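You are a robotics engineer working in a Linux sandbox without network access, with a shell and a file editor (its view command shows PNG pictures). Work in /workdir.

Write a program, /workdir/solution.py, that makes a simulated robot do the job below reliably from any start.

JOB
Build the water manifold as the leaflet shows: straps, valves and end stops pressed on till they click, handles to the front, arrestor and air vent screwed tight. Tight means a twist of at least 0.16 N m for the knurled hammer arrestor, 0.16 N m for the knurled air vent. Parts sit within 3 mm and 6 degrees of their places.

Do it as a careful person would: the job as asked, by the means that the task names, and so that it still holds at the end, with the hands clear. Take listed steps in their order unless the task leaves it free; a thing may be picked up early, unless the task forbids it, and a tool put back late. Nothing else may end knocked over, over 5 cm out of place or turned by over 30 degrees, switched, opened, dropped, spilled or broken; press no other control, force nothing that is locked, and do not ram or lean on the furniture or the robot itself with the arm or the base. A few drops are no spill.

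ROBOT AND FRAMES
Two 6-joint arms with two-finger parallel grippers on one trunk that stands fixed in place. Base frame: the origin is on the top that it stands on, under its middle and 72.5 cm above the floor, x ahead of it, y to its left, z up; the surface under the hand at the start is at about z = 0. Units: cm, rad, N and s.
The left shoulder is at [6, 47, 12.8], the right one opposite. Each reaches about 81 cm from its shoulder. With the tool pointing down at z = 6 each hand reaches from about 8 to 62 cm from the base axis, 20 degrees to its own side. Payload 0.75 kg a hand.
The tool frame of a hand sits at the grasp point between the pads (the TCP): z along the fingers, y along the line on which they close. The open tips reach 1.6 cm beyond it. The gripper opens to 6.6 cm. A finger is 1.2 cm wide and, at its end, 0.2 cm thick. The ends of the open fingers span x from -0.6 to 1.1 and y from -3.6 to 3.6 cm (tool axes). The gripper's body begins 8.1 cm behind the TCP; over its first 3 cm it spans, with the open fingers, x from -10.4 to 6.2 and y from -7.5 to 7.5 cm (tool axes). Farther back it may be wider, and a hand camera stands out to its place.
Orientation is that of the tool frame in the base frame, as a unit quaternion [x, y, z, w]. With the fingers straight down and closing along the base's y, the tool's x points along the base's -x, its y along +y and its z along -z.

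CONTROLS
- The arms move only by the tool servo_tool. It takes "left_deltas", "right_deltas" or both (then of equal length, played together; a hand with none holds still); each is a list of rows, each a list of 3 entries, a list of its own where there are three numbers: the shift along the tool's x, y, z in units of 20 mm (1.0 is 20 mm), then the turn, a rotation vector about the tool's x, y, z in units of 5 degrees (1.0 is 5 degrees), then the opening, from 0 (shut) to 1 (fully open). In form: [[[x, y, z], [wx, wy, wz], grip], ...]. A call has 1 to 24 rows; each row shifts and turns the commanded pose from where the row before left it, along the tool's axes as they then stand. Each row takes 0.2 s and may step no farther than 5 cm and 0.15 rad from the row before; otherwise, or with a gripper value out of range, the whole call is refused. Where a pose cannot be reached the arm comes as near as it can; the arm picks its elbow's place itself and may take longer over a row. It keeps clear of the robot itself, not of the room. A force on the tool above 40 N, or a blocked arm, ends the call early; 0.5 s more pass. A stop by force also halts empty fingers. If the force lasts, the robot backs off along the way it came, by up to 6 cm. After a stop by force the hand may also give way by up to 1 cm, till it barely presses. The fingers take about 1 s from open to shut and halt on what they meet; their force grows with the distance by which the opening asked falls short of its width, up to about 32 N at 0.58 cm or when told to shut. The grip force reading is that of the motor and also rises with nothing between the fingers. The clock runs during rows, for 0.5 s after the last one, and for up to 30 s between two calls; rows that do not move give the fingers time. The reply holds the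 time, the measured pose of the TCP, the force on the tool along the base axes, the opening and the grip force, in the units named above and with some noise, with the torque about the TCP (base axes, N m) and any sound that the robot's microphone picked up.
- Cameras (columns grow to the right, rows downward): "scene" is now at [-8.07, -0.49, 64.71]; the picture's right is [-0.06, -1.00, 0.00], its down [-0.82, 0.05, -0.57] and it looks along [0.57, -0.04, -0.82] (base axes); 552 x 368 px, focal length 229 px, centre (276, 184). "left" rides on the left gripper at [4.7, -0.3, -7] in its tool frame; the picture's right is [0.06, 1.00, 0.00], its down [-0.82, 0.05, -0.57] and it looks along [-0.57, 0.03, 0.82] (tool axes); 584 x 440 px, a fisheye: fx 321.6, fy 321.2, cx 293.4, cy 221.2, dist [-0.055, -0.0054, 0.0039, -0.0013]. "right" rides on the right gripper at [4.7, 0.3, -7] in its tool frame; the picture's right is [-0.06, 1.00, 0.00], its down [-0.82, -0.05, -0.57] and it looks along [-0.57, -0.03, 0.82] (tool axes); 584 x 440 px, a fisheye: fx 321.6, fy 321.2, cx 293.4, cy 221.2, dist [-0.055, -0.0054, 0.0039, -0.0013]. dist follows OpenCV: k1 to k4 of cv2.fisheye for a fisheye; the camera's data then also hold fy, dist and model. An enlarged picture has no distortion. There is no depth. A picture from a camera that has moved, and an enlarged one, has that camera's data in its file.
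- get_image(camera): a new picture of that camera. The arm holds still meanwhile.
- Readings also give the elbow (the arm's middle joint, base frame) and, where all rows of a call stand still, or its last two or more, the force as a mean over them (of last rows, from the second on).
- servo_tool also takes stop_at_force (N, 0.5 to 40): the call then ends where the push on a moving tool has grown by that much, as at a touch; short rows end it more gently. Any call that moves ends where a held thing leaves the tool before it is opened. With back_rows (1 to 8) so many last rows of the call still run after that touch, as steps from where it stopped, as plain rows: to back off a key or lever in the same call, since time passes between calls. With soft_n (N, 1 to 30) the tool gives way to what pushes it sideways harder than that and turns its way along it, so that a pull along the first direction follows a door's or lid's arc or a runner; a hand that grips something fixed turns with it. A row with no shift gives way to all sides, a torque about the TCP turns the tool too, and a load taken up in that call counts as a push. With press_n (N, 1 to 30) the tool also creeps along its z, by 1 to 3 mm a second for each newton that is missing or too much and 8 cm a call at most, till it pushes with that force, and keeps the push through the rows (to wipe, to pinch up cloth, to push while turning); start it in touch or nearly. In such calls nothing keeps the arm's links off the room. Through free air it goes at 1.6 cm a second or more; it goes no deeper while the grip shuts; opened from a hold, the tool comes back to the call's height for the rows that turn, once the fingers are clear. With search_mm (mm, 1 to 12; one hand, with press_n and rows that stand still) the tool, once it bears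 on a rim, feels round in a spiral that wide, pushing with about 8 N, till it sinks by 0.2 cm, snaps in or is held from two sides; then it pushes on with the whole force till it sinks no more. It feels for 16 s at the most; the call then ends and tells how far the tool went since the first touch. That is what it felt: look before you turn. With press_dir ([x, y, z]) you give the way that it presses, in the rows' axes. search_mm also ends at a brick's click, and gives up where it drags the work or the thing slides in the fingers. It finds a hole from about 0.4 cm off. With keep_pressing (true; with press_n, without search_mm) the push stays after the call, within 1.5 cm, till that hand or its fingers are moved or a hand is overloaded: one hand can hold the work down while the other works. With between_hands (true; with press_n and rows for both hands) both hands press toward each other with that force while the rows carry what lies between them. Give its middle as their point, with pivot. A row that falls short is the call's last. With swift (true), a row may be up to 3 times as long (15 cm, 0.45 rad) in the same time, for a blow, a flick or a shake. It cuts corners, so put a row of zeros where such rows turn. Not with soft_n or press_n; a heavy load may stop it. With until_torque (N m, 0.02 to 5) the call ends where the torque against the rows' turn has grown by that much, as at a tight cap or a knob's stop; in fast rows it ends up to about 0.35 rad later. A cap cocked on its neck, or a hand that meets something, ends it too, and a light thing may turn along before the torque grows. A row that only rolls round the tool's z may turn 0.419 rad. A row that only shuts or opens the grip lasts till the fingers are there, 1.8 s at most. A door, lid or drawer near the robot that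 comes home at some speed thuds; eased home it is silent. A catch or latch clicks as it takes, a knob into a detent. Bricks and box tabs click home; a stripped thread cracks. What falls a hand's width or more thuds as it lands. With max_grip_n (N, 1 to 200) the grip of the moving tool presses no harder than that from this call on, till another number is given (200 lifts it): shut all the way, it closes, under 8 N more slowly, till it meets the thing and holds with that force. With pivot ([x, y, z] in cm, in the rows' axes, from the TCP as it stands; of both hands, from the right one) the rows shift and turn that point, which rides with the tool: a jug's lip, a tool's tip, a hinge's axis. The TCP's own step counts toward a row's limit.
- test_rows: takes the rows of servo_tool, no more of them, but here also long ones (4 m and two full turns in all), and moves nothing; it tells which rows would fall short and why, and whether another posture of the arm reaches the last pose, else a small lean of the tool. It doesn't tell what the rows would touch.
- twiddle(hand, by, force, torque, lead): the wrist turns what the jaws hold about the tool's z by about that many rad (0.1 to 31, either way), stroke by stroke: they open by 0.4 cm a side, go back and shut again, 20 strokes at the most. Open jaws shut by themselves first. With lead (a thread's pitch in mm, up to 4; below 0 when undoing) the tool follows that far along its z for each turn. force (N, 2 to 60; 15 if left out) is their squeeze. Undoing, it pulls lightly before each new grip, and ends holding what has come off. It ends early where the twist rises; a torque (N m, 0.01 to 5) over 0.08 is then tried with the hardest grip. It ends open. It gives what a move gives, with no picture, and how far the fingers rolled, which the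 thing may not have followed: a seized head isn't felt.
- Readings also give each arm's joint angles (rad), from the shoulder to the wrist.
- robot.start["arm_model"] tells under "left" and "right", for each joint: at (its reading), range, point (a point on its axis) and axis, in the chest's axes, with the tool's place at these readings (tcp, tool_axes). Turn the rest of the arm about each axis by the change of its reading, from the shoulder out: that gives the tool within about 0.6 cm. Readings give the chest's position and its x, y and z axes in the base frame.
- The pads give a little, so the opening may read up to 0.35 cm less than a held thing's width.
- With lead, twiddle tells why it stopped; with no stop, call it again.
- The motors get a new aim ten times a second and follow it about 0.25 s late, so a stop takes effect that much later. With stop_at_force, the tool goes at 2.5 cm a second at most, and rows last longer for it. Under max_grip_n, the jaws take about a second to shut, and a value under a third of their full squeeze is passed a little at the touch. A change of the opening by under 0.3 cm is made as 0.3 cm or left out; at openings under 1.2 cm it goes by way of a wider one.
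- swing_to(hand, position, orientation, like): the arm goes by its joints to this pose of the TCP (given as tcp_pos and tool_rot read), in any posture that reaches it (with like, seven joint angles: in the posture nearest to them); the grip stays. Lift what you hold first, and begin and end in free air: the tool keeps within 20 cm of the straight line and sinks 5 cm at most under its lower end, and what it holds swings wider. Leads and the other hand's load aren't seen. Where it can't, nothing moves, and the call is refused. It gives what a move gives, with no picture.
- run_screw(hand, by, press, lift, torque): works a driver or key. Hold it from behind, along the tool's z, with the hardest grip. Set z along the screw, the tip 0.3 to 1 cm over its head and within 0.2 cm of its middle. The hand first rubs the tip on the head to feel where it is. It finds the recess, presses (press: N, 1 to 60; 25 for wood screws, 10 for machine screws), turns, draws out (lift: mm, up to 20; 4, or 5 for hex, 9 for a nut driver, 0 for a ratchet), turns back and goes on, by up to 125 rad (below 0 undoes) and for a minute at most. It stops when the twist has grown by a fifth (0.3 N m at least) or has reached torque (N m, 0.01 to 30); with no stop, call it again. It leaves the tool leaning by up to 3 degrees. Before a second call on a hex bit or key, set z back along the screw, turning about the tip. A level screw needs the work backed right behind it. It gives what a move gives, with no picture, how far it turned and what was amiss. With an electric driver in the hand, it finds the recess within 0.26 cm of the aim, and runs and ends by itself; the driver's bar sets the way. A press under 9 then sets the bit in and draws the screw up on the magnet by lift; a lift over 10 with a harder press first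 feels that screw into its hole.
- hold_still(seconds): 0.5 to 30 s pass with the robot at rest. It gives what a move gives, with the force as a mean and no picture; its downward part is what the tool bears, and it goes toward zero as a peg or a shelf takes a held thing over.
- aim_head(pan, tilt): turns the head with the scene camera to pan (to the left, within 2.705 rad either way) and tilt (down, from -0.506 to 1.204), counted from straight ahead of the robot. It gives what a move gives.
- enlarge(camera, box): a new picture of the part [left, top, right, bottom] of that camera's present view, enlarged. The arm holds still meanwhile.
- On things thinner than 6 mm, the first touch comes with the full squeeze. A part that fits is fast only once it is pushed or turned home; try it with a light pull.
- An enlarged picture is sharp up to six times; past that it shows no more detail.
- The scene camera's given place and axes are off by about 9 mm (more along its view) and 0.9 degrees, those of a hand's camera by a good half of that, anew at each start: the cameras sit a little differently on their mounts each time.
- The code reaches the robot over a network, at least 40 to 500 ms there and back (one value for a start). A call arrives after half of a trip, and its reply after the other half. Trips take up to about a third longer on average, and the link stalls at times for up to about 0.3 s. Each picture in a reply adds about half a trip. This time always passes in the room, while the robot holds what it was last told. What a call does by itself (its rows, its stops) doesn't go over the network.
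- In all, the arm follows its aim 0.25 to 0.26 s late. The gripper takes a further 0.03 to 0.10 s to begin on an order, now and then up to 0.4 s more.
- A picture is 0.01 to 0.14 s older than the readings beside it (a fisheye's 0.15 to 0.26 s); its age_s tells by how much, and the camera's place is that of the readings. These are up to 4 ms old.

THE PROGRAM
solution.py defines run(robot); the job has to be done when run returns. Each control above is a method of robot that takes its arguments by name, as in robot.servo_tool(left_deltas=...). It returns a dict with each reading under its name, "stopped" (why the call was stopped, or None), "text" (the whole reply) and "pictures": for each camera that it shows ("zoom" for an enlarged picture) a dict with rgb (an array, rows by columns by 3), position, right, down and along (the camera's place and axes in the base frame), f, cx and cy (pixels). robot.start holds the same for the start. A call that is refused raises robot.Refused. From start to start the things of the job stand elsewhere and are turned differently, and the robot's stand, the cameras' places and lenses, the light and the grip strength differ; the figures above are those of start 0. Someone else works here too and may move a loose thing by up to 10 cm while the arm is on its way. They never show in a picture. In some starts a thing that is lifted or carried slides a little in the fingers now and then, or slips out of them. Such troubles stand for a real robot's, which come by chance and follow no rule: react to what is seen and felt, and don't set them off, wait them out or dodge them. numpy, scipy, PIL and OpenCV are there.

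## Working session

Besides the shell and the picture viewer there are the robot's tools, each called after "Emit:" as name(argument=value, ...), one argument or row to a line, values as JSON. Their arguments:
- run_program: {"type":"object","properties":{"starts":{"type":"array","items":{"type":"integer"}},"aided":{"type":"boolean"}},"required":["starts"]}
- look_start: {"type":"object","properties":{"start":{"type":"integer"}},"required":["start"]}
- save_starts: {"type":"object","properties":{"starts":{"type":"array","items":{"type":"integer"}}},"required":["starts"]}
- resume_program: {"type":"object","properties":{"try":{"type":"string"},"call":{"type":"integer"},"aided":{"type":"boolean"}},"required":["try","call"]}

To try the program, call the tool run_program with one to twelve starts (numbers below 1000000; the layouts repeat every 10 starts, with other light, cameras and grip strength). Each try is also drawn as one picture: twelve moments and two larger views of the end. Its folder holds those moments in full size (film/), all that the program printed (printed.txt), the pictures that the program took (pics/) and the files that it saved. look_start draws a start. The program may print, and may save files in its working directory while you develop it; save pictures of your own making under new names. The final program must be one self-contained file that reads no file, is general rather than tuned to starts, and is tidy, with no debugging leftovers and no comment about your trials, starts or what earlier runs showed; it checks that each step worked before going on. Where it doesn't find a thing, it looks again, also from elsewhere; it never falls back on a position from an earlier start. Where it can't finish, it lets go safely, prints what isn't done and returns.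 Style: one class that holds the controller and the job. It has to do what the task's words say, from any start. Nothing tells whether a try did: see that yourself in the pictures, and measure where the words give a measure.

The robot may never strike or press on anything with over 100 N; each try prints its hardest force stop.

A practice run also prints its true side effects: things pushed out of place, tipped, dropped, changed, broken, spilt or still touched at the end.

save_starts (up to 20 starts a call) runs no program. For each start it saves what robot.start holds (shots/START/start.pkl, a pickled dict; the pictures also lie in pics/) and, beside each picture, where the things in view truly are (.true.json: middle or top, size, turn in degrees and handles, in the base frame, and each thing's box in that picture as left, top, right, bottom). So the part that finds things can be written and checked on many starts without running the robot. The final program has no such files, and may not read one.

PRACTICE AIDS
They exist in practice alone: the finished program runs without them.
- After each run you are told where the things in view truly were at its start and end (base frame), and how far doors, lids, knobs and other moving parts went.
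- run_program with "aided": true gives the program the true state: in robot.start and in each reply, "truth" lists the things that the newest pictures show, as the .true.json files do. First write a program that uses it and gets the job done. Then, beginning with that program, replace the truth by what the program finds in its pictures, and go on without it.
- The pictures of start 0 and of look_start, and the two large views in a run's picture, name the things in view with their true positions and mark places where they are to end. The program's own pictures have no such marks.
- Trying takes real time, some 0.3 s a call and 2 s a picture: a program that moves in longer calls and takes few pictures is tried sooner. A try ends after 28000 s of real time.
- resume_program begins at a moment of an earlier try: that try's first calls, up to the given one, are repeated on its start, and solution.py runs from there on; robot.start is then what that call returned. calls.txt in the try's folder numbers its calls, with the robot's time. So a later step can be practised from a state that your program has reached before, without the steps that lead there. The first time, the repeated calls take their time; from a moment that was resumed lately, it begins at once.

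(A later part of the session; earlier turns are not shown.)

```bash
cd /workdir && cat src/30_fit.py src/35_search.py
```

```text
# ---------------------------------------------------------------- matching models to pictures

# Per material, from TABLE to PAPER: the middle and half range of its hue, its saturations and its brightnesses.
LOOKS = np.array([(0, 180, 0, 0.19, 78, 195), (36, 8, 0.21, 0.52, 35, 205), (0, 180, 0, 0.2, 45, 999),
                  (216, 14, 0.3, 9, 12, 999), (3, 8, 0.3, 9, 15, 999), (43, 9, 0.5, 9, 25, 999),
                  (22, 9, 0.48, 9, 20, 999), (0, 180, 0, 0.22, 0, 62), (0, 180, 0, 0.24, 95, 999),
                  (0, 180, 0, 9, 0, 48), (0, 180, 0, 9, 0, 999)], np.float32)


def tones(rgb):
    """Hue, saturation and brightness; highlights get back some of the saturation that they lose."""
    rgb = np.ascontiguousarray(rgb, np.float32)
    bright = rgb.max(-1)
    saturation = (bright - rgb.min(-1)) / (bright + 15) * (1 + np.maximum(bright - 175, 0) / 40)
    return np.stack([cv2.cvtColor(rgb, cv2.COLOR_RGB2HSV)[..., 0], saturation, bright], -1)


def likeness(tone, material):
    """How well colours suit materials, from 0 to 1. Glare suits any metal."""
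    hue, span, dullest, purest, darkest, brightest = np.moveaxis(LOOKS[material], -1, 0)
    h, s, v = np.moveaxis(tone, -1, 0)
    away = (np.maximum(np.abs((h - hue + 180) % 360 - 180) - span, 0) / 4) ** 2
    away += ((s - np.clip(s, dullest, purest)) / 0.06) ** 2 + ((v - np.clip(v, darkest, brightest)) / (4 + v / 9)) ** 2
    return np.maximum(1 / (1 + away), np.isin(material, (BRASS, COPPER)) * np.clip((v - 195) / 25, 0, 0.8))


def make_view(picture, at):
    rgb = cv2.GaussianBlur(picture['rgb'].astype(np.float32), (0, 0), 0.7)
    return Record(pose=at, f=picture['f'], centre=np.array([picture['cx'], picture['cy']]) - 0.5,
                  rgb=rgb, tone=tones(rgb))


def visible_edges(view, world, wanted, spacing=6, clear=3.5):
    """The model edges of the wanted bodies that should show in the view, with the material on either side."""
    origin = view.pose[:3, 3]
    centre = apply(inv(view.pose), world.middle)
    near = np.linalg.norm(centre[:, :2], axis=1) - world.radius * 2.5 < centre[:, 2] * 1000 / view.f
    point, tangent, piece = outline(world, origin, spacing / view.f, np.isin(world.owner[:-1], wanted) & near)
    pixel = project(view, point)
    keep = in_frame(view, pixel, 6) & ((point - origin) @ view.pose[:3, 2] > 2)
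    point, tangent, piece, pixel = point[keep], tangent[keep], piece[keep], pixel[keep]
    distance = np.linalg.norm(point - origin, axis=1)
    keep = cast(world, origin, unit(point - origin))[1] > distance - 0.03
    point, tangent, piece, pixel, distance = point[keep], tangent[keep], piece[keep], pixel[keep], distance[keep]
    along = unit(project(view, point + tangent * 0.01) - pixel)
    across = along[:, ::-1] * (1, -1)
    probes = pixel[:, None] + across[:, None] * np.array([-clear, -0.4, 0.4, clear])[:, None]
    met, far, normal = cast(world, origin, rays_through(view, probes.reshape(-1, 2)))
    met, far, normal = met.reshape(-1, 4), far.reshape(-1, 4), normal.reshape(-1, 4, 3)
    material = world.material[met]
    step = np.abs(far[:, 1] - far[:, 2]) > 0.5
    crease = (normal[:, 1] * normal[:, 2]).sum(1) < 0.5
    differ = material[:, 1] != material[:, 2]
    keep = (differ | step | crease) & (met[:, 1:3] == piece[:, None]).any(1)
    keep &= (material[:, 0] == material[:, 1]) & (material[:, 3] == material[:, 2])
    keep &= (material >= 0).all(1)
    keep &= differ | ((normal[:, :2].prod(1).sum(1) > 0.8) & (normal[:, 2:].prod(1).sum(1) > 0.8))
    return Record(point=point[keep], across=across[keep], sides=material[keep, 1:3], piece=piece[keep],
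                  owner=world.owner[piece[keep]], weight=np.where(differ, 1.0, 0.35)[keep])


def edge_candidates(view, edges, reach, count=4):
    """The likeliest places of each model edge in the picture, as offsets across it, and their merits."""
    pad = 4
    steps = np.arange(-reach - pad, reach + pad + 1)
    line = project(view, edges.point)[:, None] + edges.across[:, None] * steps[:, None]
    along = (edges.across[:, ::-1] * (1, -1))[:, None]
    rgb = sum(sample(view.rgb, line + along * k) for k in (-1.5, 0, 1.5)) / 3
    tone = tones(rgb)
    slope = np.linalg.norm(rgb[:, 2:] - rgb[:, :-2], axis=2)
    before, at, after = (slope[:, pad - 1 + k:slope.shape[1] - pad + 1 + k] for k in (-1, 0, 1))
    first, second = tone[:, 1:-2 * pad + 1], tone[:, 2 * pad - 1:-1]
    contrast = at / (rgb[:, pad:-pad].mean(2) + 30)
    merit = contrast ** 2 / (contrast ** 2 + 0.08 ** 2) * (at > before) * (at >= after)
    merit *= np.sqrt(likeness(first, edges.sides[:, :1]) * likeness(second, edges.sides[:, 1:]))
    merit *= in_frame(view, line[:, pad:-pad], 3) * (0.5 + 0.5 * np.minimum(contrast / 0.4, 1))
    place = steps[pad:-pad] + np.clip(0.5 * (after - before) / np.maximum(2 * at - before - after, 1e-3), -0.5, 0.5)
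    best = np.argsort(-merit, axis=1)[:, :count]
    return np.take_along_axis(place, best, 1), np.take_along_axis(merit, best, 1)


def edge_gradient(view, edges):
    """How many pixels each edge point moves across its edge per cm of shift."""
    local = apply(inv(view.pose), edges.point)
    flat = local[:, :2] / local[:, 2:]
    return np.c_[edges.across, -(edges.across * flat).sum(1)] * view.f / local[:, 2:] @ view.pose[:3, :3].T


def best_shift(view, edges, reach):
    """The shift in pixels that puts the most model edges between the right colours."""
    keep = np.flatnonzero(edges.sides[:, 0] != edges.sides[:, 1])
    keep = keep[::len(keep) // 400 + 1]
    if len(keep) < 8:
        return np.zeros(2)
    pixel, across, sides = project(view, edges.point[keep]), edges.across[keep], edges.sides[keep]
    steps = np.arange(-reach, reach + 1, 3)
    shifts = np.stack(np.meshgrid(steps, steps), -1).reshape(-1, 2)
    score = np.zeros(len(shifts))
    for material in np.unique(sides):
        like = likeness(view.tone, material)
        for side, sign in ((0, 1), (1, -1)):
            mine = sides[:, side] == material
            if mine.any():
                at, out = pixel[mine, None] + shifts, across[mine, None] * 3.5 * sign
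                score += (sample(like, at - out) - sample(like, at + out)).sum(0)
    return shifts[np.argmax(score * (1 - 0.15 * (shifts ** 2).sum(1) / reach ** 2))]


def soft_match(place, merit, predicted, blur):
    """Weighs each edge's candidates by merit and nearness: the pull on the edge and its weight."""
    gap = place - predicted[:, None]
    share = merit * np.exp(-0.5 * (gap / blur) ** 2)
    total = share.sum(1)
    return (share * gap).sum(1) / (total + 1e-12), total / (total + 0.15)


# ---------------------------------------------------------------- searching a picture for parts

STRAY = 0.3  # how well a pixel is explained by something unknown


def mosaic(whole, tiles, f=720):
    """One sharp picture out of a camera's whole picture and enlarged parts of it."""
    scale = f / whole['f']
    size = tuple(int(n * scale) for n in whole['rgb'].shape[1::-1])
    centre = np.array([whole['cx'], whole['cy']]) * scale

    def spread_out(picture, layer):
        zoom = f / picture['f']
        shift = centre - 0.5 - zoom * (np.array([picture['cx'], picture['cy']]) - 0.5)
        return cv2.warpAffine(layer.astype(np.float32), np.c_[np.eye(2) * zoom, shift], size, flags=cv2.INTER_CUBIC)

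    rough = spread_out(whole, whole['rgb'])
    sharp = rough.copy()
    for tile in tiles:
        rgb = spread_out(tile, tile['rgb'])
        inside = cv2.erode(spread_out(tile, np.ones(tile['rgb'].shape[:2])), np.ones((5, 5))) > 0.5
        sharp[inside] = rgb[inside] * rough[inside].mean() / rgb[inside].mean()
    return dict(whole, rgb=np.clip(sharp, 0, 255), f=f, cx=centre[0], cy=centre[1])


def make_canvas(view, items, grain=0.22):
    """A coarse copy of a view that records how well the things placed so far explain each pixel."""
    origin = view.pose[:3, 3]
    scale = min(1.0, 1.2 * origin[2] / grain / view.f)
    rgb = cv2.resize(view.rgb, None, fx=scale, fy=scale, interpolation=cv2.INTER_AREA)
    canvas = Record(pose=view.pose, f=view.f * scale, centre=(view.centre + 0.5) * scale - 0.5, grain=grain,
                    view=view, items=[])
    tone = tones(rgb)
    canvas.like = np.stack([likeness(tone, material) for material in range(PAPER + 1)], -1)
    canvas.like[..., STEEL] = np.minimum(canvas.like[..., STEEL], likeness(np.minimum(tone, (360, 9, 195)), TABLE))
    canvas.like[..., PAPER] = np.maximum(canvas.like[..., TABLE], STRAY) + printed(rgb, grain) - 0.5
    canvas.rays = rays_through(canvas, np.stack(np.meshgrid(*map(np.arange, rgb.shape[1::-1])), -1))
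    canvas.depth, canvas.material = np.full(rgb.shape[:2], 500.0), np.full(rgb.shape[:2], TABLE)
    canvas.explained = np.maximum(canvas.like[..., TABLE], STRAY)
    for shape, at in items:
        paint(canvas, shape, at)
    return canvas


def printed(rgb, grain):
    """How much each place looks like fine dark print on a light sheet."""
    grey = rgb.mean(2)
    sheet = cv2.morphologyEx(grey, cv2.MORPH_CLOSE, np.ones((5, 5)))
    ink = np.clip((sheet - grey) / (sheet + 20) - 0.05, 0, 0.15)
    return np.clip(cv2.GaussianBlur(ink, (0, 0), 0.9 / grain) * 30, 0, 1)


def stamp(canvas, shape, at, most=None):
    """The pixels that a solid covers (about `most` of them): rows, columns, materials, depths, and their area."""
    corners = project(canvas, apply(at, shape.bounds))
    low = np.maximum(corners.min(0), 0).astype(int)
    high = np.minimum(corners.max(0) + 2, canvas.depth.shape[::-1]).astype(int)
    step = 1 if most is None else 1 + int(math.sqrt(np.maximum(high - low, 0).prod() / most))
    cols, rows = (a.ravel() for a in np.meshgrid(*(np.arange(a, b, step) for a, b in zip(low, high))))
    world = compose([(shape, at)])
    met, far, _ = cast(world, canvas.pose[:3, 3], canvas.rays[rows, cols])
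    hit = met >= 0
    return rows[hit], cols[hit], world.material[met[hit]], far[hit], step * step


def paint(canvas, shape, at):
    canvas.items.append((shape, at))
    rows, cols, material, far, _ = stamp(canvas, shape, at)
    front = far < canvas.depth[rows, cols]
    rows, cols, material = rows[front], cols[front], material[front]
    canvas.depth[rows, cols], canvas.material[rows, cols] = far[front], material
    canvas.explained[rows, cols] = np.where(np.isin(material, (OPAQUE, PAPER)), 1,
                                            np.maximum(canvas.like[rows, cols, material], STRAY))


def gains(canvas, rows, cols, material, far):
    """How much better pixels would be explained by these materials, and whether they would show."""
    shows = (rows >= 0) & (rows < canvas.depth.shape[0]) & (cols >= 0) & (cols < canvas.depth.shape[1])
    rows, cols = rows * shows, cols * shows
    shows &= far < canvas.depth[rows, cols]
    return (canvas.like[rows, cols, material] - canvas.explained[rows, cols]) * shows, shows


def gain_of(canvas, shape, at):
    """How many square cm more are explained by putting a solid there."""
    rows, cols, material, far, area = stamp(canvas, shape, at, 4000)
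    return (gains(canvas, rows, cols, material, far)[0] * (far / canvas.f) ** 2).sum() * area


def appraise(canvas, shape, at):
    """How sure it is that a solid lies there, going by its colours and its outline, from 0 to 1."""
    rows, cols, material, far, _ = stamp(canvas, shape, at, 4000)
    shows = gains(canvas, rows, cols, material, far)[1]
    edges = visible_edges(canvas.view, compose([(shape, at)] + canvas.items), [0], 4)
    telling = shows & ~np.isin(material, (STEEL, WHITE))
    if len(edges.point) < 10 or not telling.any() or shows.mean() < 0.25:
        return 0.0
    reach = max(3, round(0.2 * canvas.view.f / far.mean()))
    outline_fit = np.average(edge_candidates(canvas.view, edges, reach)[1][:, 0], weights=edges.weight)
    return min(canvas.like[rows, cols, material][telling].mean(), 1) * min(outline_fit / 0.6, 1)


def climb(canvas, shape, at, step):
    """Slides and turns a solid on its level for as long as that gains anything."""
    size = np.linalg.norm(np.ptp(apply(at, shape.bounds)[:, :2], axis=0)) / 2
    best = gain_of(canvas, shape, at)
    while step > 0.09:
        before = best
        for twist in np.diag([1, 1, 0, 0, 0, 1 / size])[[0, 1, 5]] * step:
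            for tried in (nudged(at, twist), nudged(at, -twist)):
                gain = gain_of(canvas, shape, tried)
                if gain > best:
                    at, best = tried, gain
                    break
        if best == before:
            step /= 2
    return at


def seeds(canvas, kind, count, allowed):
    """Pixels in the middle of unexplained patches of a kind's colour."""
    size = np.ptp(kind.solid.bounds, axis=0)
    blur = np.clip(np.median(size) / 3, 0.6, 4) / canvas.grain
    spare = cv2.GaussianBlur(np.maximum(canvas.like[..., kind.colour] - canvas.explained, 0), (0, 0), blur) * allowed
    found = []
    while len(found) < count and spare.max() > 0.12:
        found.append(np.array(np.unravel_index(spare.argmax(), spare.shape)[::-1]))
        cv2.circle(spare, found[-1].tolist(), int(max(size.max() / 4, 1.8) / canvas.grain), 0, -1)
    return found


def proposals(canvas, kind, seed, level):
    """The likeliest poses in which a kind of part could rest on a level near a pixel."""
    size = np.ptp(kind.solid.bounds, axis=0).max()
    steps = np.unique(np.round(np.linspace(-1, 1, 17) * max(size * 0.5, 2) / canvas.grain).astype(int))
    shifts = np.stack(np.meshgrid(steps, steps), -1).reshape(-1, 2)
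    best = []
    for rest, span in kind.rests:
        scored = []
        for yaw in np.arange(0, span + 1e-3, np.clip(3 / size, 0.12, 0.5)):
            at = turned(Z, yaw) @ rest
            middle = apply(at, kind.solid.bounds.mean(0))
            at = pose(on_level(canvas, seed, level + middle[2]) - middle) @ at
            rows, cols, material, far, area = stamp(canvas, kind.solid, at, 700)
            gain = gains(canvas, rows + shifts[:, 1:], cols + shifts[:, :1], material, far)[0].sum(1) * area
            ends = on_level(canvas, [seed, seed + shifts[gain.argmax()]], level + middle[2])
            scored.append((gain.max(), pose(ends[1] - ends[0]) @ at, span))
        best.append(max(scored, key=lambda item: item[0]))
    out = []
    for gain, at, span in best:
        if gain > 0.75 * max(item[0] for item in best):
            out.append(climb(canvas, kind.solid, at, np.clip(size / 25, 0.2, 0.8)))
            if span > 1.5 * math.pi:
                middle = apply(out[-1], kind.solid.bounds.mean(0))
                out.append(climb(canvas, kind.solid, pose(middle) @ turned(Z, math.pi) @ pose(-middle) @ out[-1], 0.1))
    return out


def search(canvas, names, possible, levels):
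    """Finds parts of the named kinds, one for each mention, and paints them in. Returns names and poses.
    possible(points, level) tells where on a level something can rest."""
    missing, found = list(names), []
    allowed = possible(on_level(canvas, np.stack(np.meshgrid(*map(np.arange, canvas.depth.shape[1::-1])), -1), 2), 0)
    for least in (0.7, 0.55, 0.45):
        tried = []
        for name in sorted(set(missing)):
            kind = KINDS[name]
            rivals = sum(KINDS[other].colour == kind.colour for other in missing)
            tried += [(name, at, appraise(canvas, kind.solid, at) * (0.9 + 0.1 * at[2, 2]))
                      for seed in seeds(canvas, kind, rivals + 2, allowed) for level in levels
                      if level == 0 or possible(on_level(canvas, seed, level + 1), level)
                      for at in proposals(canvas, kind, seed, level) if possible(at[:3, 3], level)]
        while True:
            rated = [(gain_of(canvas, KINDS[name].solid, at) * sure, name, at, sure) for name, at, sure in tried
                     if name in missing and sure > least]
            if not rated or max(item[0] for item in rated) < 0.8:
                break
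            _, name, at, sure = max(rated, key=lambda item: item[0])
            found.append((name, at))
            paint(canvas, KINDS[name].solid, at)
            missing.remove(name)
    return found
```

```bash
cd /workdir && cat src/40_arm.py src/50_belief.py
```

```text
# ---------------------------------------------------------------- arm kinematics

JOINTS = [0, 1, 3, 4, 5, 6]


def make_chain(model, chest):
    """Link lengths, and the signs that turn readings into angles about z, y, y, z, y, z of the upright arm."""
    at, points = np.array(model['at'])[JOINTS], np.array(model['point'])[JOINTS] + chest
    axes = unit(np.array(model['axis'])[JOINTS])
    rot, upright, links = np.eye(3), [], []
    for j, end in enumerate([*points[1:], np.array(model['tcp']) + chest]):
        upright.append(rot.T @ axes[j])
        rot = exp_rot(axes[j] * at[j]) @ rot
        links.append(rot.T @ (end - points[j]))
    sign = np.sign((np.array(upright) * [Z, Y, Y, Z, Y, Z]).sum(1))
    return Record(sign=sign, shoulder=points[1], upper=links[1] * (1, 0, 1), fore=links[2][2] + links[3][2],
                  hand=links[4][2] + links[5][2],
                  limits=np.sort(np.array(model['range'])[JOINTS] * sign[:, None], axis=1))


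def spins(axis, angles):
    i, j = (0, 1) if axis == 'z' else (2, 0)
    out = np.zeros(np.shape(angles) + (3, 3))
    out[..., 3 - i - j, 3 - i - j] = 1
    out[..., i, i] = out[..., j, j] = np.cos(angles)
    out[..., j, i] = np.sin(angles)
    out[..., i, j] = -out[..., j, i]
    return out


def forward(chain, q):
    """For joint angles (or an array of them): the tool's pose, the joints' places and their axes."""
    frames = list(itertools.accumulate((spins(a, q[..., j]) for j, a in enumerate('zyyzyz')), np.matmul))
    elbow = chain.shoulder + frames[1] @ chain.upper
    wrist = elbow + frames[2][..., 2] * chain.fore
    tool = np.zeros(q.shape[:-1] + (4, 4))
    tool[..., :3, :3], tool[..., :3, 3], tool[..., 3, 3] = frames[5], wrist + frames[5][..., 2] * chain.hand, 1
    shoulder = np.broadcast_to(chain.shoulder, elbow.shape)
    return (tool, np.stack([shoulder, shoulder, elbow, wrist, wrist, wrist], -2),
            np.stack([f[..., 2 if a == 'z' else 1] for f, a in zip(frames, 'zyyzyz')], -2))


def jacobian(chain, q, point=None):
    """The twist of a point that rides on the tool (the TCP if none is given) per radian of each joint."""
    tool, places, axes = forward(chain, q)
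    return np.c_[np.cross(axes, (tool[:3, 3] if point is None else point) - places), axes].T


def inverse(chain, tool, near=None):
    """Joint angles for a tool pose, elbow up, with the wrist as in `near`; None if it is out of reach."""
    reach = tool[:3, 3] - tool[:3, 2] * chain.hand - chain.shoulder
    upper, span = np.linalg.norm(chain.upper), np.linalg.norm(reach)
    bend = (span ** 2 - upper ** 2 - chain.fore ** 2) / (2 * upper * chain.fore)
    if abs(bend) > 1:
        return None
    bend, crank = math.acos(bend), math.atan2(chain.upper[0], chain.upper[2])
    lean = math.acos(reach[2] / span) - math.atan2(chain.fore * math.sin(bend), upper + chain.fore * math.cos(bend))
    waist = heading(reach)
    rest = (spins('z', waist) @ spins('y', lean + bend)).T @ tool[:3, :3]
    q = np.array([waist, lean - crank, bend + crank, math.atan2(rest[1, 2], rest[0, 2]),
                  math.acos(np.clip(rest[2, 2], -1, 1)), math.atan2(rest[2, 1], -rest[2, 0])])
    if near is None:
        return q
    other = np.r_[q[:3], q[3] + math.pi, -q[4], q[5] + math.pi]
    return min((near + wrap(option - near) for option in (q, other)), key=lambda o: np.abs(o - near).sum())


# ---------------------------------------------------------------- the robot's own shape

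def finger_solid(side):
    """The wedge at the end is exact and can be matched; the frame behind it is only enclosed."""
    return solid(block(BLACK, (-1.53, 1.7), (side * 0.39, side * 2.0), (-2.5, 1.6), ((-0.11, 0.89), (0, side * 0.16))),
                 block(OPAQUE, (-2.4, 3.5), (side * 0.2, side * 2.7), (-5.5, -2.45),
                       ((-1.6, 1.85), (side * 0.3, side * 2.1))),
                 block(OPAQUE, (-2.7, 3.5), (side * 0.2, side * 2.7), (-8.1, -5.5)))


FINGERS = {side: finger_solid(side) for side in (1, -1)}
PALM = solid(block(OPAQUE, (-2.7, 2.7), (-7.5, 7.5), (-11.6, -8.1)), block(OPAQUE, (-4.2, 4.2), (-4.2, 4.2), (-24, -10)),
             block(OPAQUE, (-11.2, -3), (-2.6, 2.6), (-15.2, -9.8)))
LENS = solid(block(OPAQUE, (2.7, 6.3), (-1.4, 1.4), (-9, -6.7)))
UPPER_ARM = solid(block(OPAQUE, (-4, 4), (-5, 5), (-4, 33)), block(OPAQUE, (-4, 10), (-5, 5), (25, 34)))
FOREARM = solid(block(OPAQUE, (-4.2, 4.2), (-4.2, 4.2), (-4, 33)))
PEDESTAL = solid(lathe(OPAQUE, [(0, 12), (2.5, 12), (6, 7), (17, 7)]), block(OPAQUE, (-26, 0), (-8, 8), (0, 4)))
MAST = solid(lathe(OPAQUE, [(0, 6), (2, 6), (7, 3.5)]),
             block(OPAQUE, (-4, 3), (-2.8, 2.8), (0, 50), ((-19, -12.5), (-2.2, 2.2))))


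def arm_shape(chain, q, width):
    """The solids of an arm in a posture, with their poses: the fingers first."""
    tool, places, _ = forward(chain, q)
    return [*[(shape, tool @ pose(Y * side * width / 2)) for side, shape in FINGERS.items()], (PALM, tool), (LENS, tool),
            (UPPER_ARM, pose(places[1], spins('z', q[0]) @ spins('y', q[1]))),
            (FOREARM, pose(places[2], spins('z', q[0]) @ spins('y', q[1] + q[2])))]


# ---------------------------------------------------------------- what is believed about the scene
# Parts, cameras and hands form a tree of bodies. One covariance matrix covers the errors of all
# their poses and of the arms' readings, and every picture updates them together.

ARM_OFFSET, ARM_SLACK, ARM_FLEX, ARM_STAND = slice(0, 6), slice(6, 12), slice(12, 18), slice(18, 21)
SLACK = np.array([2, 2.5, 3, 4, 4, 4]) * 1e-3
ARM_DOUBT = np.r_[[0.035] * 6, SLACK, 1e-4, 0.015, 0.015, 0.015, 0.015, 1e-4, [0.15] * 3]


def add_body(belief, doubt, **fields):
    size = len(belief.cov)
    belief.cov = np.pad(belief.cov, (0, len(doubt)))
    belief.cov[size:, size:] = np.diag(np.square(doubt))
    belief.bodies.append(Record(**{'parent': None, 'chain': None, **fields}, slot=slice(size, size + len(doubt))))
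    return belief.bodies[-1]


def located(body):
    if body.chain:
        return forward(body.chain, true_angles(body, body.q))[0]
    return body.local if body.parent is None else located(body.parent) @ body.local


def middle_of(body):
    return apply(located(body), body.solid.bounds.mean(0))


def rides_on(body, other):
    return body is other or body.parent is not None and rides_on(body.parent, other)


def leverage(chain, q):
    """How much the hand's weight loads each joint, about 1 at a middle reach."""
    return jacobian(chain, q, apply(forward(chain, q)[0], -10 * Z))[2] / -30


def true_angles(arm, q):
    return q + arm.error[ARM_OFFSET] + arm.error[ARM_SLACK] + arm.error[ARM_FLEX] * leverage(arm.chain, q)


def angles_as_read(arm, q):
    guess = 2 * q - true_angles(arm, q)
    return guess + q - true_angles(arm, guess)


def sensitivity(belief, body):
    """How a body moves, as a twist about the origin, with each entry of the state."""
    out = np.zeros((6, len(belief.cov))) if body.parent is None else sensitivity(belief, body.parent)
    if body.chain:
        rates = jacobian(body.chain, true_angles(body, body.q), np.zeros(3))
        out[:, body.slot] = np.c_[rates, rates, rates * leverage(body.chain, body.q), np.eye(6, 3)]
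    elif body.slot.stop > body.slot.start:
        out[:, body.slot] = adjoint(located(body))
    return out


def correct(belief, change):
    for body in belief.bodies:
        mine = change[body.slot]
        if body.chain:
            body.error = body.error + mine
            body.chain.shoulder = body.chain.shoulder + mine[ARM_STAND]
        elif mine.any():
            body.local = body.local @ pose(mine[:3], exp_rot(mine[3:]))


def loosen(belief, body, doubt, frame=None):
    """Adds doubt about a body's pose: three shifts and three turns in a frame, or else about its middle."""
    at = located(body)
    rates = adjoint(inv(at) @ (pose(middle_of(body)) if frame is None else frame))
    belief.cov[body.slot, body.slot] += rates @ np.diag(np.square(doubt)) @ rates.T


def attach(belief, body, parent, at, doubt, frame=None):
    """Starts afresh with a body at a pose, riding on a parent (None: on the table)."""
    body.parent, body.local = parent, at if parent is None else inv(located(parent)) @ at
    belief.cov[body.slot], belief.cov[:, body.slot] = 0, 0
    loosen(belief, body, doubt, frame)


def memo(belief):
    """A copy of all that matching a picture may change."""
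    return belief.cov.copy(), [(body, dict(vars(body)), body.chain and body.chain.shoulder) for body in belief.bodies]


def recall(belief, saved):
    belief.cov = saved[0].copy()
    for body, fields, shoulder in saved[1]:
        vars(body).update(fields)
        if body.chain:
            body.chain.shoulder = shoulder


def arm_moved(belief, arm, q):
    """Takes in new joint readings; what was learnt about the joints' slack fades with the way gone."""
    keep = math.exp(-np.linalg.norm(q - arm.q) / 0.8)
    slack = np.arange(arm.slot.start, arm.slot.stop)[ARM_SLACK]
    arm.q = q
    arm.error[ARM_SLACK] *= keep
    belief.cov[slack] *= keep
    belief.cov[:, slack] *= keep
    belief.cov[slack, slack] += (1 - keep ** 2) * SLACK ** 2


def edge_model(belief, view, camera, shown, others, wanted):
    """The edges of the wanted bodies in a view, and how many pixels they move with each entry of the state."""
    view.pose = located(camera)
    world = compose([(body.solid, located(body)) for body in shown] + others)
    edges = visible_edges(view, world, [k for k, body in enumerate(shown) if body in wanted])
    gradient = edge_gradient(view, edges)
    twists = np.c_[gradient, np.cross(edges.point, gradient)]
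    edges.rates = np.zeros((len(twists), len(belief.cov)))
    of_camera = sensitivity(belief, camera)
    for k in np.unique(edges.owner):
        edges.rates[edges.owner == k] = twists[edges.owner == k] @ (sensitivity(belief, shown[k]) - of_camera)
    return edges


def posterior(cov, rates, weight, target):
    """The change of state, and the gain matrix, that best brings rates @ change to the target."""
    used = np.flatnonzero(np.abs(rates).max(0, initial=0) > 1e-6)
    rates = rates[:, used]
    information = (rates.T * weight) @ rates
    gain = cov[:, used] @ np.linalg.inv(np.eye(len(used)) + information @ cov[np.ix_(used, used)])
    return gain @ (rates.T @ (weight * target)), cov - gain @ information @ cov[used]


def register(belief, view, camera, shown, others, wanted, rough=()):
    """Matches the wanted bodies to a view and corrects the belief. The groups of bodies in `rough` are first
    sought by their colours alone. Returns, for each shown body, how many edge points show and the share matched."""
    total, hints = np.zeros(len(belief.cov)), []
    for group in rough:
        edges = edge_model(belief, view, camera, shown, others, group)
        if len(edges.point) > 10:
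            doubt = np.sqrt(((edges.rates @ belief.cov) * edges.rates).sum(1))
            shift = best_shift(view, edges, int(np.clip(3.5 * np.percentile(doubt, 80), 9, 120)))
            hints.append((edges.rates, np.full(len(doubt), 0.3 / len(doubt)), edges.across @ shift + edges.rates @ total))
            change = posterior(belief.cov, *map(np.concatenate, zip(*hints)))[0]
            correct(belief, change - total)
            total = change
    reach = None
    while reach is None or reach > 4:
        edges = edge_model(belief, view, camera, shown, others, wanted)
        if not len(edges.point):
            correct(belief, -total)
            return np.zeros((2, len(shown)))
        doubt = np.sqrt(np.maximum(((edges.rates @ belief.cov) * edges.rates).sum(1), 0))
        reach = int(np.clip(3 * np.percentile(doubt, 97), 7, 30) if reach is None else max(reach * 0.5, 4))
        place, merit = edge_candidates(view, edges, reach)
        change = total
        for blur in np.geomspace(reach / 2, max(reach / 5, 1), 5):
            blur = np.clip(1.5 * doubt, 1, blur)[:, None]
            pull, weight = soft_match(place, merit, edges.rates @ (change - total), blur)
            change, cov = posterior(belief.cov, edges.rates, weight * edges.weight / (1.5 + blur[:, 0]) ** 2,
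                                    pull + edges.rates @ change)
        matched = soft_match(place, merit, edges.rates @ (change - total), 1.5)[1]
        correct(belief, change - total)
        total = change
    belief.cov = (cov + cov.T) / 2
    count = np.bincount(edges.owner, edges.weight, len(shown))
    return np.array([count, np.bincount(edges.owner, edges.weight * matched, len(shown)) / np.maximum(count, 1)])
```

```bash
cd /workdir && cat src/55_plan.py src/60_control.py
```

```text
# ---------------------------------------------------------------- reach and room

DOWN = pose(rot=np.diag([-1.0, 1, -1]))
OPEN = 6.6
WAIST = 1.325  # beyond this turn of its first joint an arm meets the stand


def clearance(items, points):
    """The least room that solids made of blocks leave to some points and to the table."""
    world = compose(items)
    margin = np.where(world.material[:-1] == OPAQUE, 0.3, 0)
    room = world.blocks[..., 2].min(1) - margin
    low, high = world.blocks.min(1) - 2, world.blocks.max(1) + 2
    points = points[((points > low.min(0)) & (points < high.max(0))).all(1)]
    piece, point = np.nonzero(((points > low[:, None]) & (points < high[:, None])).all(2))
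    gaps = (np.einsum('kfc,kc->kf', world.normal[piece], points[point]) - world.level[piece]).max(1)
    return min(room.min(), (gaps - margin[piece]).min(initial=2))


def room_at(chain, q, width, points, load=None):
    """The clearance of the hand and forearm in a posture, and of the box around a part that it carries."""
    *hand, _, forearm = arm_shape(chain, q, width)
    if load:
        box = Record(blocks=load.solid.bounds[None], cones=np.zeros((0, 9)), materials=np.array([BLACK]))
        hand.append((box, hand[-1][1] @ load.local))
    return clearance([*hand, forearm], points)


def ease(chain, q):
    """How far a posture keeps from the joints' limits, a straight elbow or wrist and the robot's body (rad)."""
    if q is None:
        return -1.0
    least = min((q - chain.limits[:, 0]).min(), (chain.limits[:, 1] - q).min(), q[2] - 0.4, q[4] - 0.2,
                3 * (WAIST - abs(q[0])))
    if least > 0 and q[2] > 2.2:
        hand = apply(forward(chain, q)[0], [Z * 0, Z * -10]) - chain.shoulder
        least = min(least, (np.hypot(hand[:, 0], hand[:, 1]) - (16.3, 18)).min() / 10)
    return least


def raised(chain, q, height):
    """A posture with the hand so much higher, and as much nearer to the shoulder as that takes."""
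    tool = forward(chain, q)[0]
    inward = unit((chain.shoulder - tool[:3, 3]) * (1, 1, 0))
    for way in np.arange(0, 2 * height, 0.5):
        found = inverse(chain, pose(Z * height + inward * way) @ tool)
        if ease(chain, found) >= min(ease(chain, q), 0.05):
            return found
    return q


def paced(chain, postures, stride):
    """Postures along a way, one for each row: `stride` cm apart, and closer at both ends."""
    postures = np.array(postures)
    fine = np.concatenate([np.linspace(a, b, 12, endpoint=False) for a, b in zip(postures, postures[1:])] + [postures[-1:]])
    tools = forward(chain, fine)[0]
    gone = np.r_[0, np.cumsum([max(np.linalg.norm(twist[:3]) / stride, np.linalg.norm(twist[3:]) / 0.11, 1e-6)
                               for twist in map(offset, tools[1:], tools)])]
    count = int(gone[-1]) + 3
    speeds = np.minimum(np.minimum(np.arange(1, count + 1) / 2, np.arange(count, 0, -1) / 3), 1)
    marks = np.cumsum(speeds) / speeds.sum() * gone[-1]
    return np.array([np.interp(marks, gone, joint) for joint in fine.T]).T


def awkwardness(chain, tool, width, points, lift):
    """How hard it is for a hand to work at a pose, to lift it and to draw back from it; inf if it cannot."""
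    postures = []
    for at in (tool, lifted(tool, lift), tool @ pose(-Z * 5)):
        postures.append(inverse(chain, at))
        if ease(chain, postures[-1]) < 0.03:
            return np.inf
    room = room_at(chain, postures[0], width, points)
    if room >= 0.15:
        room = min(room + 0.3, *(room_at(chain, q, width, points) for q in postures[1:]))
    if room < 0.15:
        return np.inf
    cramped = 4 * max(0.3 - min(ease(chain, q) for q in postures), 0) + 2 * max(0.9 - room, 0)
    return cramped + 0.1 * abs(postures[0][3]) + 0.05 * abs(postures[0][5])


def grasp_pose(height, yaw, tilt, depth):
    """The tool's pose in a part's frame: the part's axis passes between the pads, `depth` beyond the TCP."""
    return pose(Z * height) @ turned(Z, yaw) @ turned(Y, -tilt) @ DOWN @ pose((-0.3 * depth, 0, -depth))


# ---------------------------------------------------------------- the leaflet's plan

def handling(width, heights, entry, force, **others):
    """How a kind of part is held and fitted.

    width: between the pads. heights, depths, tilts: of the grasp, the best first. yaws: the number of directions
    tried around it. turns: in how many of those it looks the same. entry: how high over its place it meets its
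    seat. force: how hard it is pressed."""
    usual = dict(yaws=24, turns=24, depths=(0.3, 1), tilts=(20, 10, 0, 30, -10, 35), clicks=False, screwed=False,
                 both_ends=False)
    return Record(**{**usual, **others}, width=width, heights=heights, entry=entry, force=force)


ANY_TILT = (20, 10, 30, 0, 40, -10, 50, -20, 55, 60)
HANDLING = {
    'bar': handling(2.56, (2.1,), 1.2, 6, yaws=2, turns=1, tilts=(0, 10, 20, -10, 30, -20, 40, -30)),
    'strap': handling(2.38, (1.5,), 1.3, 26, yaws=2, turns=2, tilts=(10, 0, 20, -10, 30, -20), clicks=True),
    'vent': handling(3.56, (4.6,), 1.3, 6, tilts=(0,), depths=(0,), screwed=True),
    'arrestor': handling(2.66, (7.5, 6), 1.3, 6, tilts=(0,), depths=(0,), screwed=True),
    'valve': handling(2.68, (4.4, 5.3, 6), 2.2, 26, turns=1, clicks=True, both_ends=True),
    'stop': handling(2.66, (1.8, 2.4), 2.2, 26, clicks=True),
    'pipe': handling(1.54, (5.5, 7, 8), 2.2, 12, tilts=ANY_TILT, both_ends=True)}


def handling_of(thing):
    return HANDLING[thing.name.split()[-1]]


def make_seat(name, base, at):
    """A place for a part: on the part in another seat, or else on the table."""
    return Record(name=name, base=base, at=at, part=None, done=False)


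def place_of(seat):
    return seat.at if seat.base is None else located(seat.base.part) @ seat.at


def leaflet_seats():
    """All seats, in the order of the leaflet's steps."""
    def port(name, bar, number, height=2.55):
        return make_seat(name, bar, pose(((number - 3) * PORT_PITCH, 0, height)))

    board = make_seat('board', None, pose())
    blue = make_seat('blue bar', board, pose((0, BAR_ROW, 2.9)))
    red = make_seat('red bar', board, pose((0, -BAR_ROW, 2.9)))
    straps = [make_seat('strap', board, pose((x, 0, 5.5)) @ turned(Z, math.pi / 2)) for x in (POST_X, -POST_X)]
    blue_valves = [port('blue valve', blue, number) for number in (4, 3, 2, 1)]
    red_valves = [port('red valve', red, number) for number in (1, 2)]
    return [board, blue, red, *straps, port('vent', red, 5, 2.7), port('arrestor', blue, 5, 2.7),
            *blue_valves, *red_valves, port('end stop', red, 3), port('end stop', red, 4),
            *[make_seat('blue pipe', valve, pose(Z * 3.95)) for valve in blue_valves],
            *[make_seat('red pipe', valve, pose(Z * 3.95)) for valve in red_valves[::-1]]]


# ---------------------------------------------------------------- the controller and the job

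ON_TABLE = np.array([1, 1, 0.02, 0.004, 0.004, 0.15])
WIDE = (100, 0, 484, 330)  # the part of a hand camera's picture that is enlarged
TIGHT = 0.3  # N m, well over what is asked


class Setback(Exception):
    """A step did not go as planned and has to be taken anew."""


class ManifoldBuilder:
    def __init__(self, robot):
        self.robot = robot
        self.belief = Record(cov=np.zeros((0, 0)), bodies=[])
        self.parts, self.seats, self.refuted = [], leaflet_seats(), []
        self.clicked = False
        self.arms = [self.new_arm(side, robot.start) for side in ('left', 'right')]
        self.fixtures = [(MAST, pose())] + [(PEDESTAL, pose(arm.chain.shoulder * (1, 1, 0))) for arm in self.arms]
        self.head = add_body(self.belief, np.zeros(6), local=pose())
        self.scene = add_body(self.belief, [0.5, 0.5, 0.9] + [0.012] * 3, name='scene', parent=self.head, local=pose())
        self.take_in(robot.start)

    def new_arm(self, side, start):
        chain = make_chain(start['arm_model'][side], np.array(start['chest position']))
        q = np.array(start[f'{side}_joint angles'])[JOINTS] * chain.sign
        arm = add_body(self.belief, ARM_DOUBT, side=side, nominal=chain, chain=Record(**vars(chain)), q=q,
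                       error=np.zeros(len(ARM_DOUBT)), play=np.zeros((2, 6)), grip=OPEN, load=None, command=None,
                       parked=False)
        mount = inv(forward(chain, q)[0]) @ camera_pose(start['pictures'][side])
        arm.camera = add_body(self.belief, [0.35] * 3 + [0.006] * 3, name=side, parent=arm, local=mount)
        arm.fingers = [add_body(self.belief, [], name='finger', parent=arm, local=pose(), solid=shape)
                       for shape in FINGERS.values()]
        return arm

    # ------------------------------------------------------------ moving

    def call(self, control, **arguments):
        try:
            reply = getattr(self.robot, control)(**arguments)
        except self.robot.Refused as refusal:
            raise Setback(f'{control} was refused: {refusal}') from refusal
        if 't' in reply:
            self.take_in(reply)
        self.clicked |= any(sound in str(reply.get('heard')) for sound in ('snap', 'click'))
        return reply

    def take_in(self, reading):
        for arm in self.arms:
            q = np.array(reading[f'{arm.side}_joint angles'])[JOINTS] * arm.nominal.sign
            rates = jacobian(arm.nominal, q)[:3]
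            finer = reading[f'{arm.side}_tcp_pos'] - forward(arm.nominal, q)[0][:3, 3]
            arm_moved(self.belief, arm, q + rates.T @ np.linalg.solve(rates @ rates.T + 100 * np.eye(3), finer))
            arm.width, arm.twist = reading[f'{arm.side}_width'], reading[f'{arm.side}_ft_torque'][2]
            for finger, side in zip(arm.fingers, FINGERS):
                finger.local = pose(Y * side * arm.width / 2)

    def lead(self, arm, q, direction):
        """How far the command must lead each joint, against weight and friction, to move it in a direction."""
        load = leverage(arm.chain, q) * (0, 1, 1, 0, 0, 0)
        friction = np.maximum(0.005 + np.abs(load) * (0, 0.006, 0.003, 0, 0, 0) + arm.play[1], 0.002)
        return arm.play[0] - 0.011 * load + direction * friction

    def anchor(self, arm):
        """Commands the hand to stay where it is, which ends a push and makes the commanded pose known again."""
        aim = arm.q + self.lead(arm, arm.q, 0)
        arm.command = forward(arm.nominal, aim)[0]
        self.call('swing_to', hand=arm.side, position=arm.command[:3, 3].tolist(),
                  orientation=Rotation.from_matrix(arm.command[:3, :3]).as_quat().tolist(),
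                  like=np.insert(aim * arm.chain.sign, 2, 0).tolist())

    def send(self, arm, commands, **options):
        """Plays commanded poses as rows. Returns whether they were stopped."""
        rows = []
        for command in commands:
            step = offset(inv(arm.command) @ command, pose())
            most = 0.4 if np.abs(step[:5]).max() < 1e-9 else 0.145
            count = int(max(np.linalg.norm(step[:3]) / 4.5, np.linalg.norm(step[3:]) / most)) + 1
            for k in range(count):
                shift = exp_rot(-step[3:] * k / count) @ step[:3] / count
                rows.append([(shift / 2).round(7).tolist(), (step[3:] / count / (5 * DEG)).round(7).tolist(),
                             arm.grip / OPEN])
            arm.command = command
        arm.parked = False
        for first in range(0, len(rows), 24):
            if self.call('servo_tool', **{f'{arm.side}_deltas': rows[first:first + 24]}, **options)['stopped']:
                self.anchor(arm)
                return True
        return False

    def follow(self, arm, postures):
        """Takes the arm through true postures, allowing for the play of its joints and learning it."""
        if any(q is None for q in postures):
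            raise Setback('out of reach')
        at, commands = arm.q, []
        for q in postures:
            q = angles_as_read(arm, q)
            moving = np.abs(q - at) > 0.0007
            direction = np.sign(q - at) * moving
            at = np.where(moving, q, at)
            commands.append(forward(arm.nominal, at + self.lead(arm, at, direction))[0])
        if self.send(arm, commands + commands[-1:]):
            raise Setback('the arm was stopped on its way')
        missed = np.clip(at - arm.q, -0.02, 0.02) * moving
        arm.play += [0.65 * missed, 0.3 * missed * direction]

    def settle(self, arm, tool, within, points=(0, 0, 0)):
        """Corrects the arm until points that ride on the tool are where that pose would put them, above all sideways."""
        for attempt in range(7):
            error = (apply(located(arm), points) - apply(tool, points)) * (1, 1, 0.4)
            if np.linalg.norm(error, axis=-1).max() < within * (1 + attempt / 8):
                break
            self.follow(arm, [inverse(arm.chain, tool)])

    def glide(self, arm, tool):
        """Moves the hand along a straight line, as far as it reaches."""
        start = located(arm)
        way = offset(tool, start)
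        postures = [inverse(arm.chain, nudged(start, way * k)) for k in np.linspace(0, 1, 5)]
        postures = list(itertools.takewhile(lambda q: q is not None, postures))
        if len(postures) < 3:
            raise Setback('out of reach')
        self.follow(arm, paced(arm.chain, postures, 1.5))

    def obstacles(self, *without):
        things = [(part.solid, located(part)) for part in self.parts if part not in without]
        return np.concatenate([apply(at, shape.skin) for shape, at in things + self.fixtures])

    def travel(self, arm, tool):
        """Takes the hand to a pose, as high over the things on the table as need be. The other one makes way."""
        for other in self.arms:
            if other is not arm and not other.parked and other.command is not None:
                self.park(other)
        self.swing(arm, tool)

    def swing(self, arm, tool):
        start, goal = true_angles(arm, arm.q), inverse(arm.chain, tool)
        if goal is None:
            raise Setback('out of reach')
        points, best = self.obstacles(arm.load), (-np.inf, None)
        width = arm.width if arm.load else max(arm.width, arm.grip)
        ends = [room_at(arm.chain, q, width, points, arm.load) for q in (start, goal)]
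        for height in (0, 3, 6, 10, 15, 21):
            way = paced(arm.chain, [start, raised(arm.chain, start, height), raised(arm.chain, goal, height), goal], 1.5)
            steps = np.arange(len(way))
            needed = np.minimum(1.9, np.minimum(ends[0] + 0.25 * steps, ends[1] + 0.25 * steps[::-1]) - 0.3)
            spare = min(room_at(arm.chain, q, width, points, arm.load) - need for q, need in zip(way, needed))
            best = max(best, (spare, way), key=lambda item: item[0])
            if spare >= 0:
                break
        self.follow(arm, paced(arm.chain, [start, *best[1]], 3.5))

    def park(self, arm):
        if not arm.parked:
            self.swing(arm, pose((34, math.copysign(50, arm.chain.shoulder[1]), 28)) @ DOWN)
            arm.parked = True

    def set_grip(self, arm, width):
        arm.grip = min(width, OPEN)
        self.send(arm, [arm.command] * (3 if width else 4))

    def roll(self, arm, angle, step=0.39, **options):
        """Turns the last joint alone. Returns whether it was stopped."""
        count = math.ceil(abs(angle) / step) or 1
        return self.send(arm, [arm.command @ turned(Z, angle * (k + 1) / count) for k in range(count)], **options)

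    def press(self, arm, force, rows, **options):
        """Pushes straight down. The push lasts until the arm is anchored."""
        down = located(arm)[:3, :3].T @ -Z
        self.send(arm, [arm.command] * rows, press_n=force, press_dir=down.tolist(), **options)
```

```bash
cd /workdir && cat src/70_sense.py
```

```text
    # ------------------------------------------------------------ looking

    def picture(self, camera, box=None):
        if box is None:
            return self.call('get_image', camera=camera)['pictures'][camera]
        return self.call('enlarge', camera=camera, box=[int(v) for v in box])['pictures']['zoom']

    def hand_view(self, arm):
        return make_view(self.picture(arm.side, WIDE), located(arm.camera))

    def panorama(self):
        """A sharp view of the whole work area from the head."""
        whole = self.picture('scene')
        self.head.local = camera_pose(whole)
        corners = project(make_view(whole, self.head.local), [(-6, 40, 0), (-6, -40, 0), (58, 45, 10), (58, -45, 10)])
        low, high = np.maximum(corners.min(0), 0), np.minimum(corners.max(0), whole['rgb'].shape[1::-1])
        spans = [((a, (a + b) / 2 + 2), ((a + b) / 2 - 2, b)) for a, b in zip(low, high)]
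        tiles = [self.picture('scene', (xs[0], ys[0], xs[1], ys[1])) for xs, ys in itertools.product(*spans)]
        return make_view(mosaic(whole, tiles), located(self.scene))

    def hiding(self, camera):
        """The parts of the robot that may stand in a camera's way."""
        return self.fixtures + [item for arm in self.arms if arm.camera is not camera
                                for item in arm_shape(arm.chain, true_angles(arm, arm.q), arm.width)]

    def shown(self, camera):
        return self.parts + (camera.parent.fingers if camera.parent.chain else [])

    def canvas(self, view, camera, without=()):
        things = [(body.solid, located(body)) for body in self.shown(camera) if body not in without]
        return make_canvas(view, self.hiding(camera) + things)

    def match(self, view, camera, rough=()):
        """Brings the belief into line with a view; notes for each part how much shows and how well it matched."""
        shown = self.shown(camera)
        wanted = [body for body in shown if body.name != 'leaflet' or camera is self.scene]
        counts, shares = register(self.belief, view, camera, shown, self.hiding(camera), wanted, rough)
        for body, count, share in zip(shown, counts, shares):
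            body.seen, body.fit = count, share
        view.pose = located(camera)

    def family(self, part):
        return [other for other in self.parts if rides_on(other, part)]

    def agreement(self, part):
        """How well a part, with all that it bears, matched the last view; 1 if too little of it showed."""
        family = self.family(part)
        seen = sum(other.seen for other in family)
        return sum(other.seen * other.fit for other in family) / seen if seen > 12 else 1.0

    def unsettle(self, part, shift):
        """Allows for a part having slid by about so much, in the fingers or on what it stands on."""
        if part.parent in self.arms:
            loosen(self.belief, part, (shift, 0.02, shift, 0.005, shift / 4, 0.01), located(part.parent))
        else:
            size = np.ptp(part.solid.bounds, axis=0).max()
            loosen(self.belief, part, (shift, shift, 0.01, 0.002, 0.002, 2 * shift / size))

    def look(self, arm, *needed):
        """Matches a new picture of a hand's camera. The load and the needed parts are also sought farther off."""
        view = self.hand_view(arm)
        needed = [part for part in (arm.load, *needed) if part]
        for part in needed:
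            self.unsettle(part, 0.15 if part is arm.load else 0.04)
        before = memo(self.belief)
        self.match(view, arm.camera)
        for part in needed:
            score, after = self.agreement(part), memo(self.belief)
            if score < 0.9:
                recall(self.belief, before)
                self.unsettle(part, 0.8)
                self.match(view, arm.camera, [self.family(part)])
                if not score + 0.08 < self.agreement(part) < 1:
                    recall(self.belief, after)
        for part in needed:
            if self.agreement(part) < 0.42:
                recall(self.belief, before)
                if part is not arm.load and part.name != 'board':
                    self.refuted.append(middle_of(part))
                    self.forget(part)
                    self.seek(view, arm.camera)
                raise Setback(f'the {part.name} is not where it was thought to be')

    # ------------------------------------------------------------ finding the parts

    @property
    def board(self):
        return self.seats[0].part

    def missing(self):
        stock = Counter([seat.name for seat in self.seats] + ['rack', 'leaflet'])
        return list((stock - Counter(part.name for part in self.parts)).elements())

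    def add_part(self, name, at, parent, doubt):
        part = add_body(self.belief, np.zeros(6), name=name, solid=KINDS[name].solid, local=at, seen=0, fit=0)
        attach(self.belief, part, parent, at, doubt)
        self.parts.append(part)
        return part

    def forget(self, part):
        for other in self.family(part):
            self.parts.remove(other)
        for seat in self.seats:
            if seat.part not in self.parts:
                seat.part, seat.done = None, False
        for arm in self.arms:
            if arm.load is part:
                arm.load = None

    def seek(self, view, camera):
        """Searches a view for the parts that are missing, the large ones first."""
        def possible(points, level):
            if level:
                return (np.abs(apply(inv(located(self.board)), points)[..., :2]) < (18, 8.5)).all(-1)
            far, wide = (100, 30) if 'leaflet' in names else (66, 52)
            return (points[..., 0] > -12) & (points[..., 0] < far) & (np.abs(points[..., 1]) < wide)

        for group in (['board'], ['blue bar', 'red bar', 'rack'], ['leaflet'], HANDLING):
            names = [name for name in self.missing() if name in group or name.split()[-1] in group]
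            if not names:
                continue
            canvas = self.canvas(view, camera)
            for name, at in search(canvas, names, possible, (0, 1.8) if self.refuted and self.board else (0,)):
                middle = apply(at, KINDS[name].solid.bounds.mean(0))
                if camera is self.scene and any(np.linalg.norm(middle - spot) < 1.2 for spot in self.refuted):
                    continue
                part = self.add_part(name, at, None, ON_TABLE * (0.5 if group is HANDLING else 1.5))
                if name == 'board':
                    self.seats[0].part, self.seats[0].done = part, True
                if name == 'rack':
                    self.fill_rack(canvas, part)
            self.match(view, camera)

    def fill_rack(self, canvas, rack):
        """Tells which pipe stands in which hole."""
        options = [(gain_of(canvas, KINDS[name].solid, located(rack) @ hole), name, k)
                   for name in ('blue pipe', 'red pipe') for k, hole in enumerate(HOLES)]
        taken = set()
        for gain, name, k in sorted(options, reverse=True):
            if gain > 0 and k not in taken and name in self.missing():
                self.add_part(name, located(rack) @ HOLES[k], rack, (0.05, 0.05, 0.02, 0.01, 0.01, 0))
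                taken.add(k)

    def refind_board(self, view):
        """Finds the board, with all that is on it, near where it stood."""
        board, family = self.board, self.family(self.board)
        world = compose([(part.solid, inv(located(board)) @ located(part)) for part in family])
        whole = kind(make_solid(world.blocks, world.cones, world.material[:-1]), WOOD,
                     (turned(Z, heading(located(board)[:3, 0]) - 45 * DEG), 90))
        canvas = self.canvas(view, self.scene, family)
        at = proposals(canvas, whole, project(canvas, middle_of(board)).astype(int), 0)
        if at:
            attach(self.belief, board, None, at[0], ON_TABLE)
            self.match(view, self.scene)

    def survey(self):
        """Checks with the head's camera that all is where it is thought to be, and searches for what is not."""
        view = self.panorama()
        if self.parts:
            self.match(view, self.scene)
        if self.board and self.agreement(self.board) < 0.35:
            self.refind_board(view)
        fast = [seat.part for seat in self.seats if seat.done] + [arm.load for arm in self.arms]
        for part in list(self.parts):
            if part in self.parts and part not in fast and self.agreement(part) < 0.3:
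                self.forget(part)
        self.seek(view, self.scene)

    def viewpoint(self, arm, target, bearing):
        """A tool pose from which a hand's camera looks down at a point, as nearly as it can from that bearing."""
        points = self.obstacles()
        for turn, slant in itertools.product((0, 45, -45, 90, -90, 135, -135, 180), (15, 30)):
            camera = pose(target) @ turned(Z, bearing + turn * DEG) @ turned(Y, -slant * DEG) @ pose(Z * 33)
            tool = camera @ pose(rot=np.c_[Y, X, -Z]) @ inv(arm.camera.local)
            q = inverse(arm.chain, tool)
            if ease(arm.chain, q) > 0.1 and room_at(arm.chain, q, OPEN, points) > 1.9:
                return tool
        return None

    def hunt(self, name):
        """Looks for a missing part with the hands' cameras, all over the table and from two sides."""
        last = self.refuted[-1] if self.refuted else np.array([10, 0, 0])
        spots = [np.array([x, y, 0.0]) for x in (10, 28, 46) for y in (-32, -11, 11, 32)]
        spots.sort(key=lambda spot: np.linalg.norm(spot - last))
        for bearing, spot in itertools.product((0, math.pi), [last * (1, 1, 0)] + spots):
            if name not in self.missing():
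                return
            arm = self.arms[int(spot[1] < 0)]
            tool = self.viewpoint(arm, spot, bearing)
            if tool is not None and not arm.load:
                arm.grip = OPEN
                self.travel(arm, tool)
                view = self.hand_view(arm)
                self.match(view, arm.camera)
                self.seek(view, arm.camera)

    def calibrate(self, arm):
        """Lets a hand's camera see the table from two places, which shows how the arm's readings are off."""
        side = math.copysign(1, arm.chain.shoulder[1])
        arm.grip = OPEN
        self.travel(arm, pose((22, side * 14, 23)) @ turned(Z, -side * 50 * DEG) @ DOWN)
        self.match(self.hand_view(arm), arm.camera, [arm.fingers, self.parts])
        arm.grip = 3.6
        self.travel(arm, pose((24, side * 26, 18)) @ turned(Z, -side * 20 * DEG) @ turned(Y, -20 * DEG) @ DOWN)
        self.match(self.hand_view(arm), arm.camera)
```

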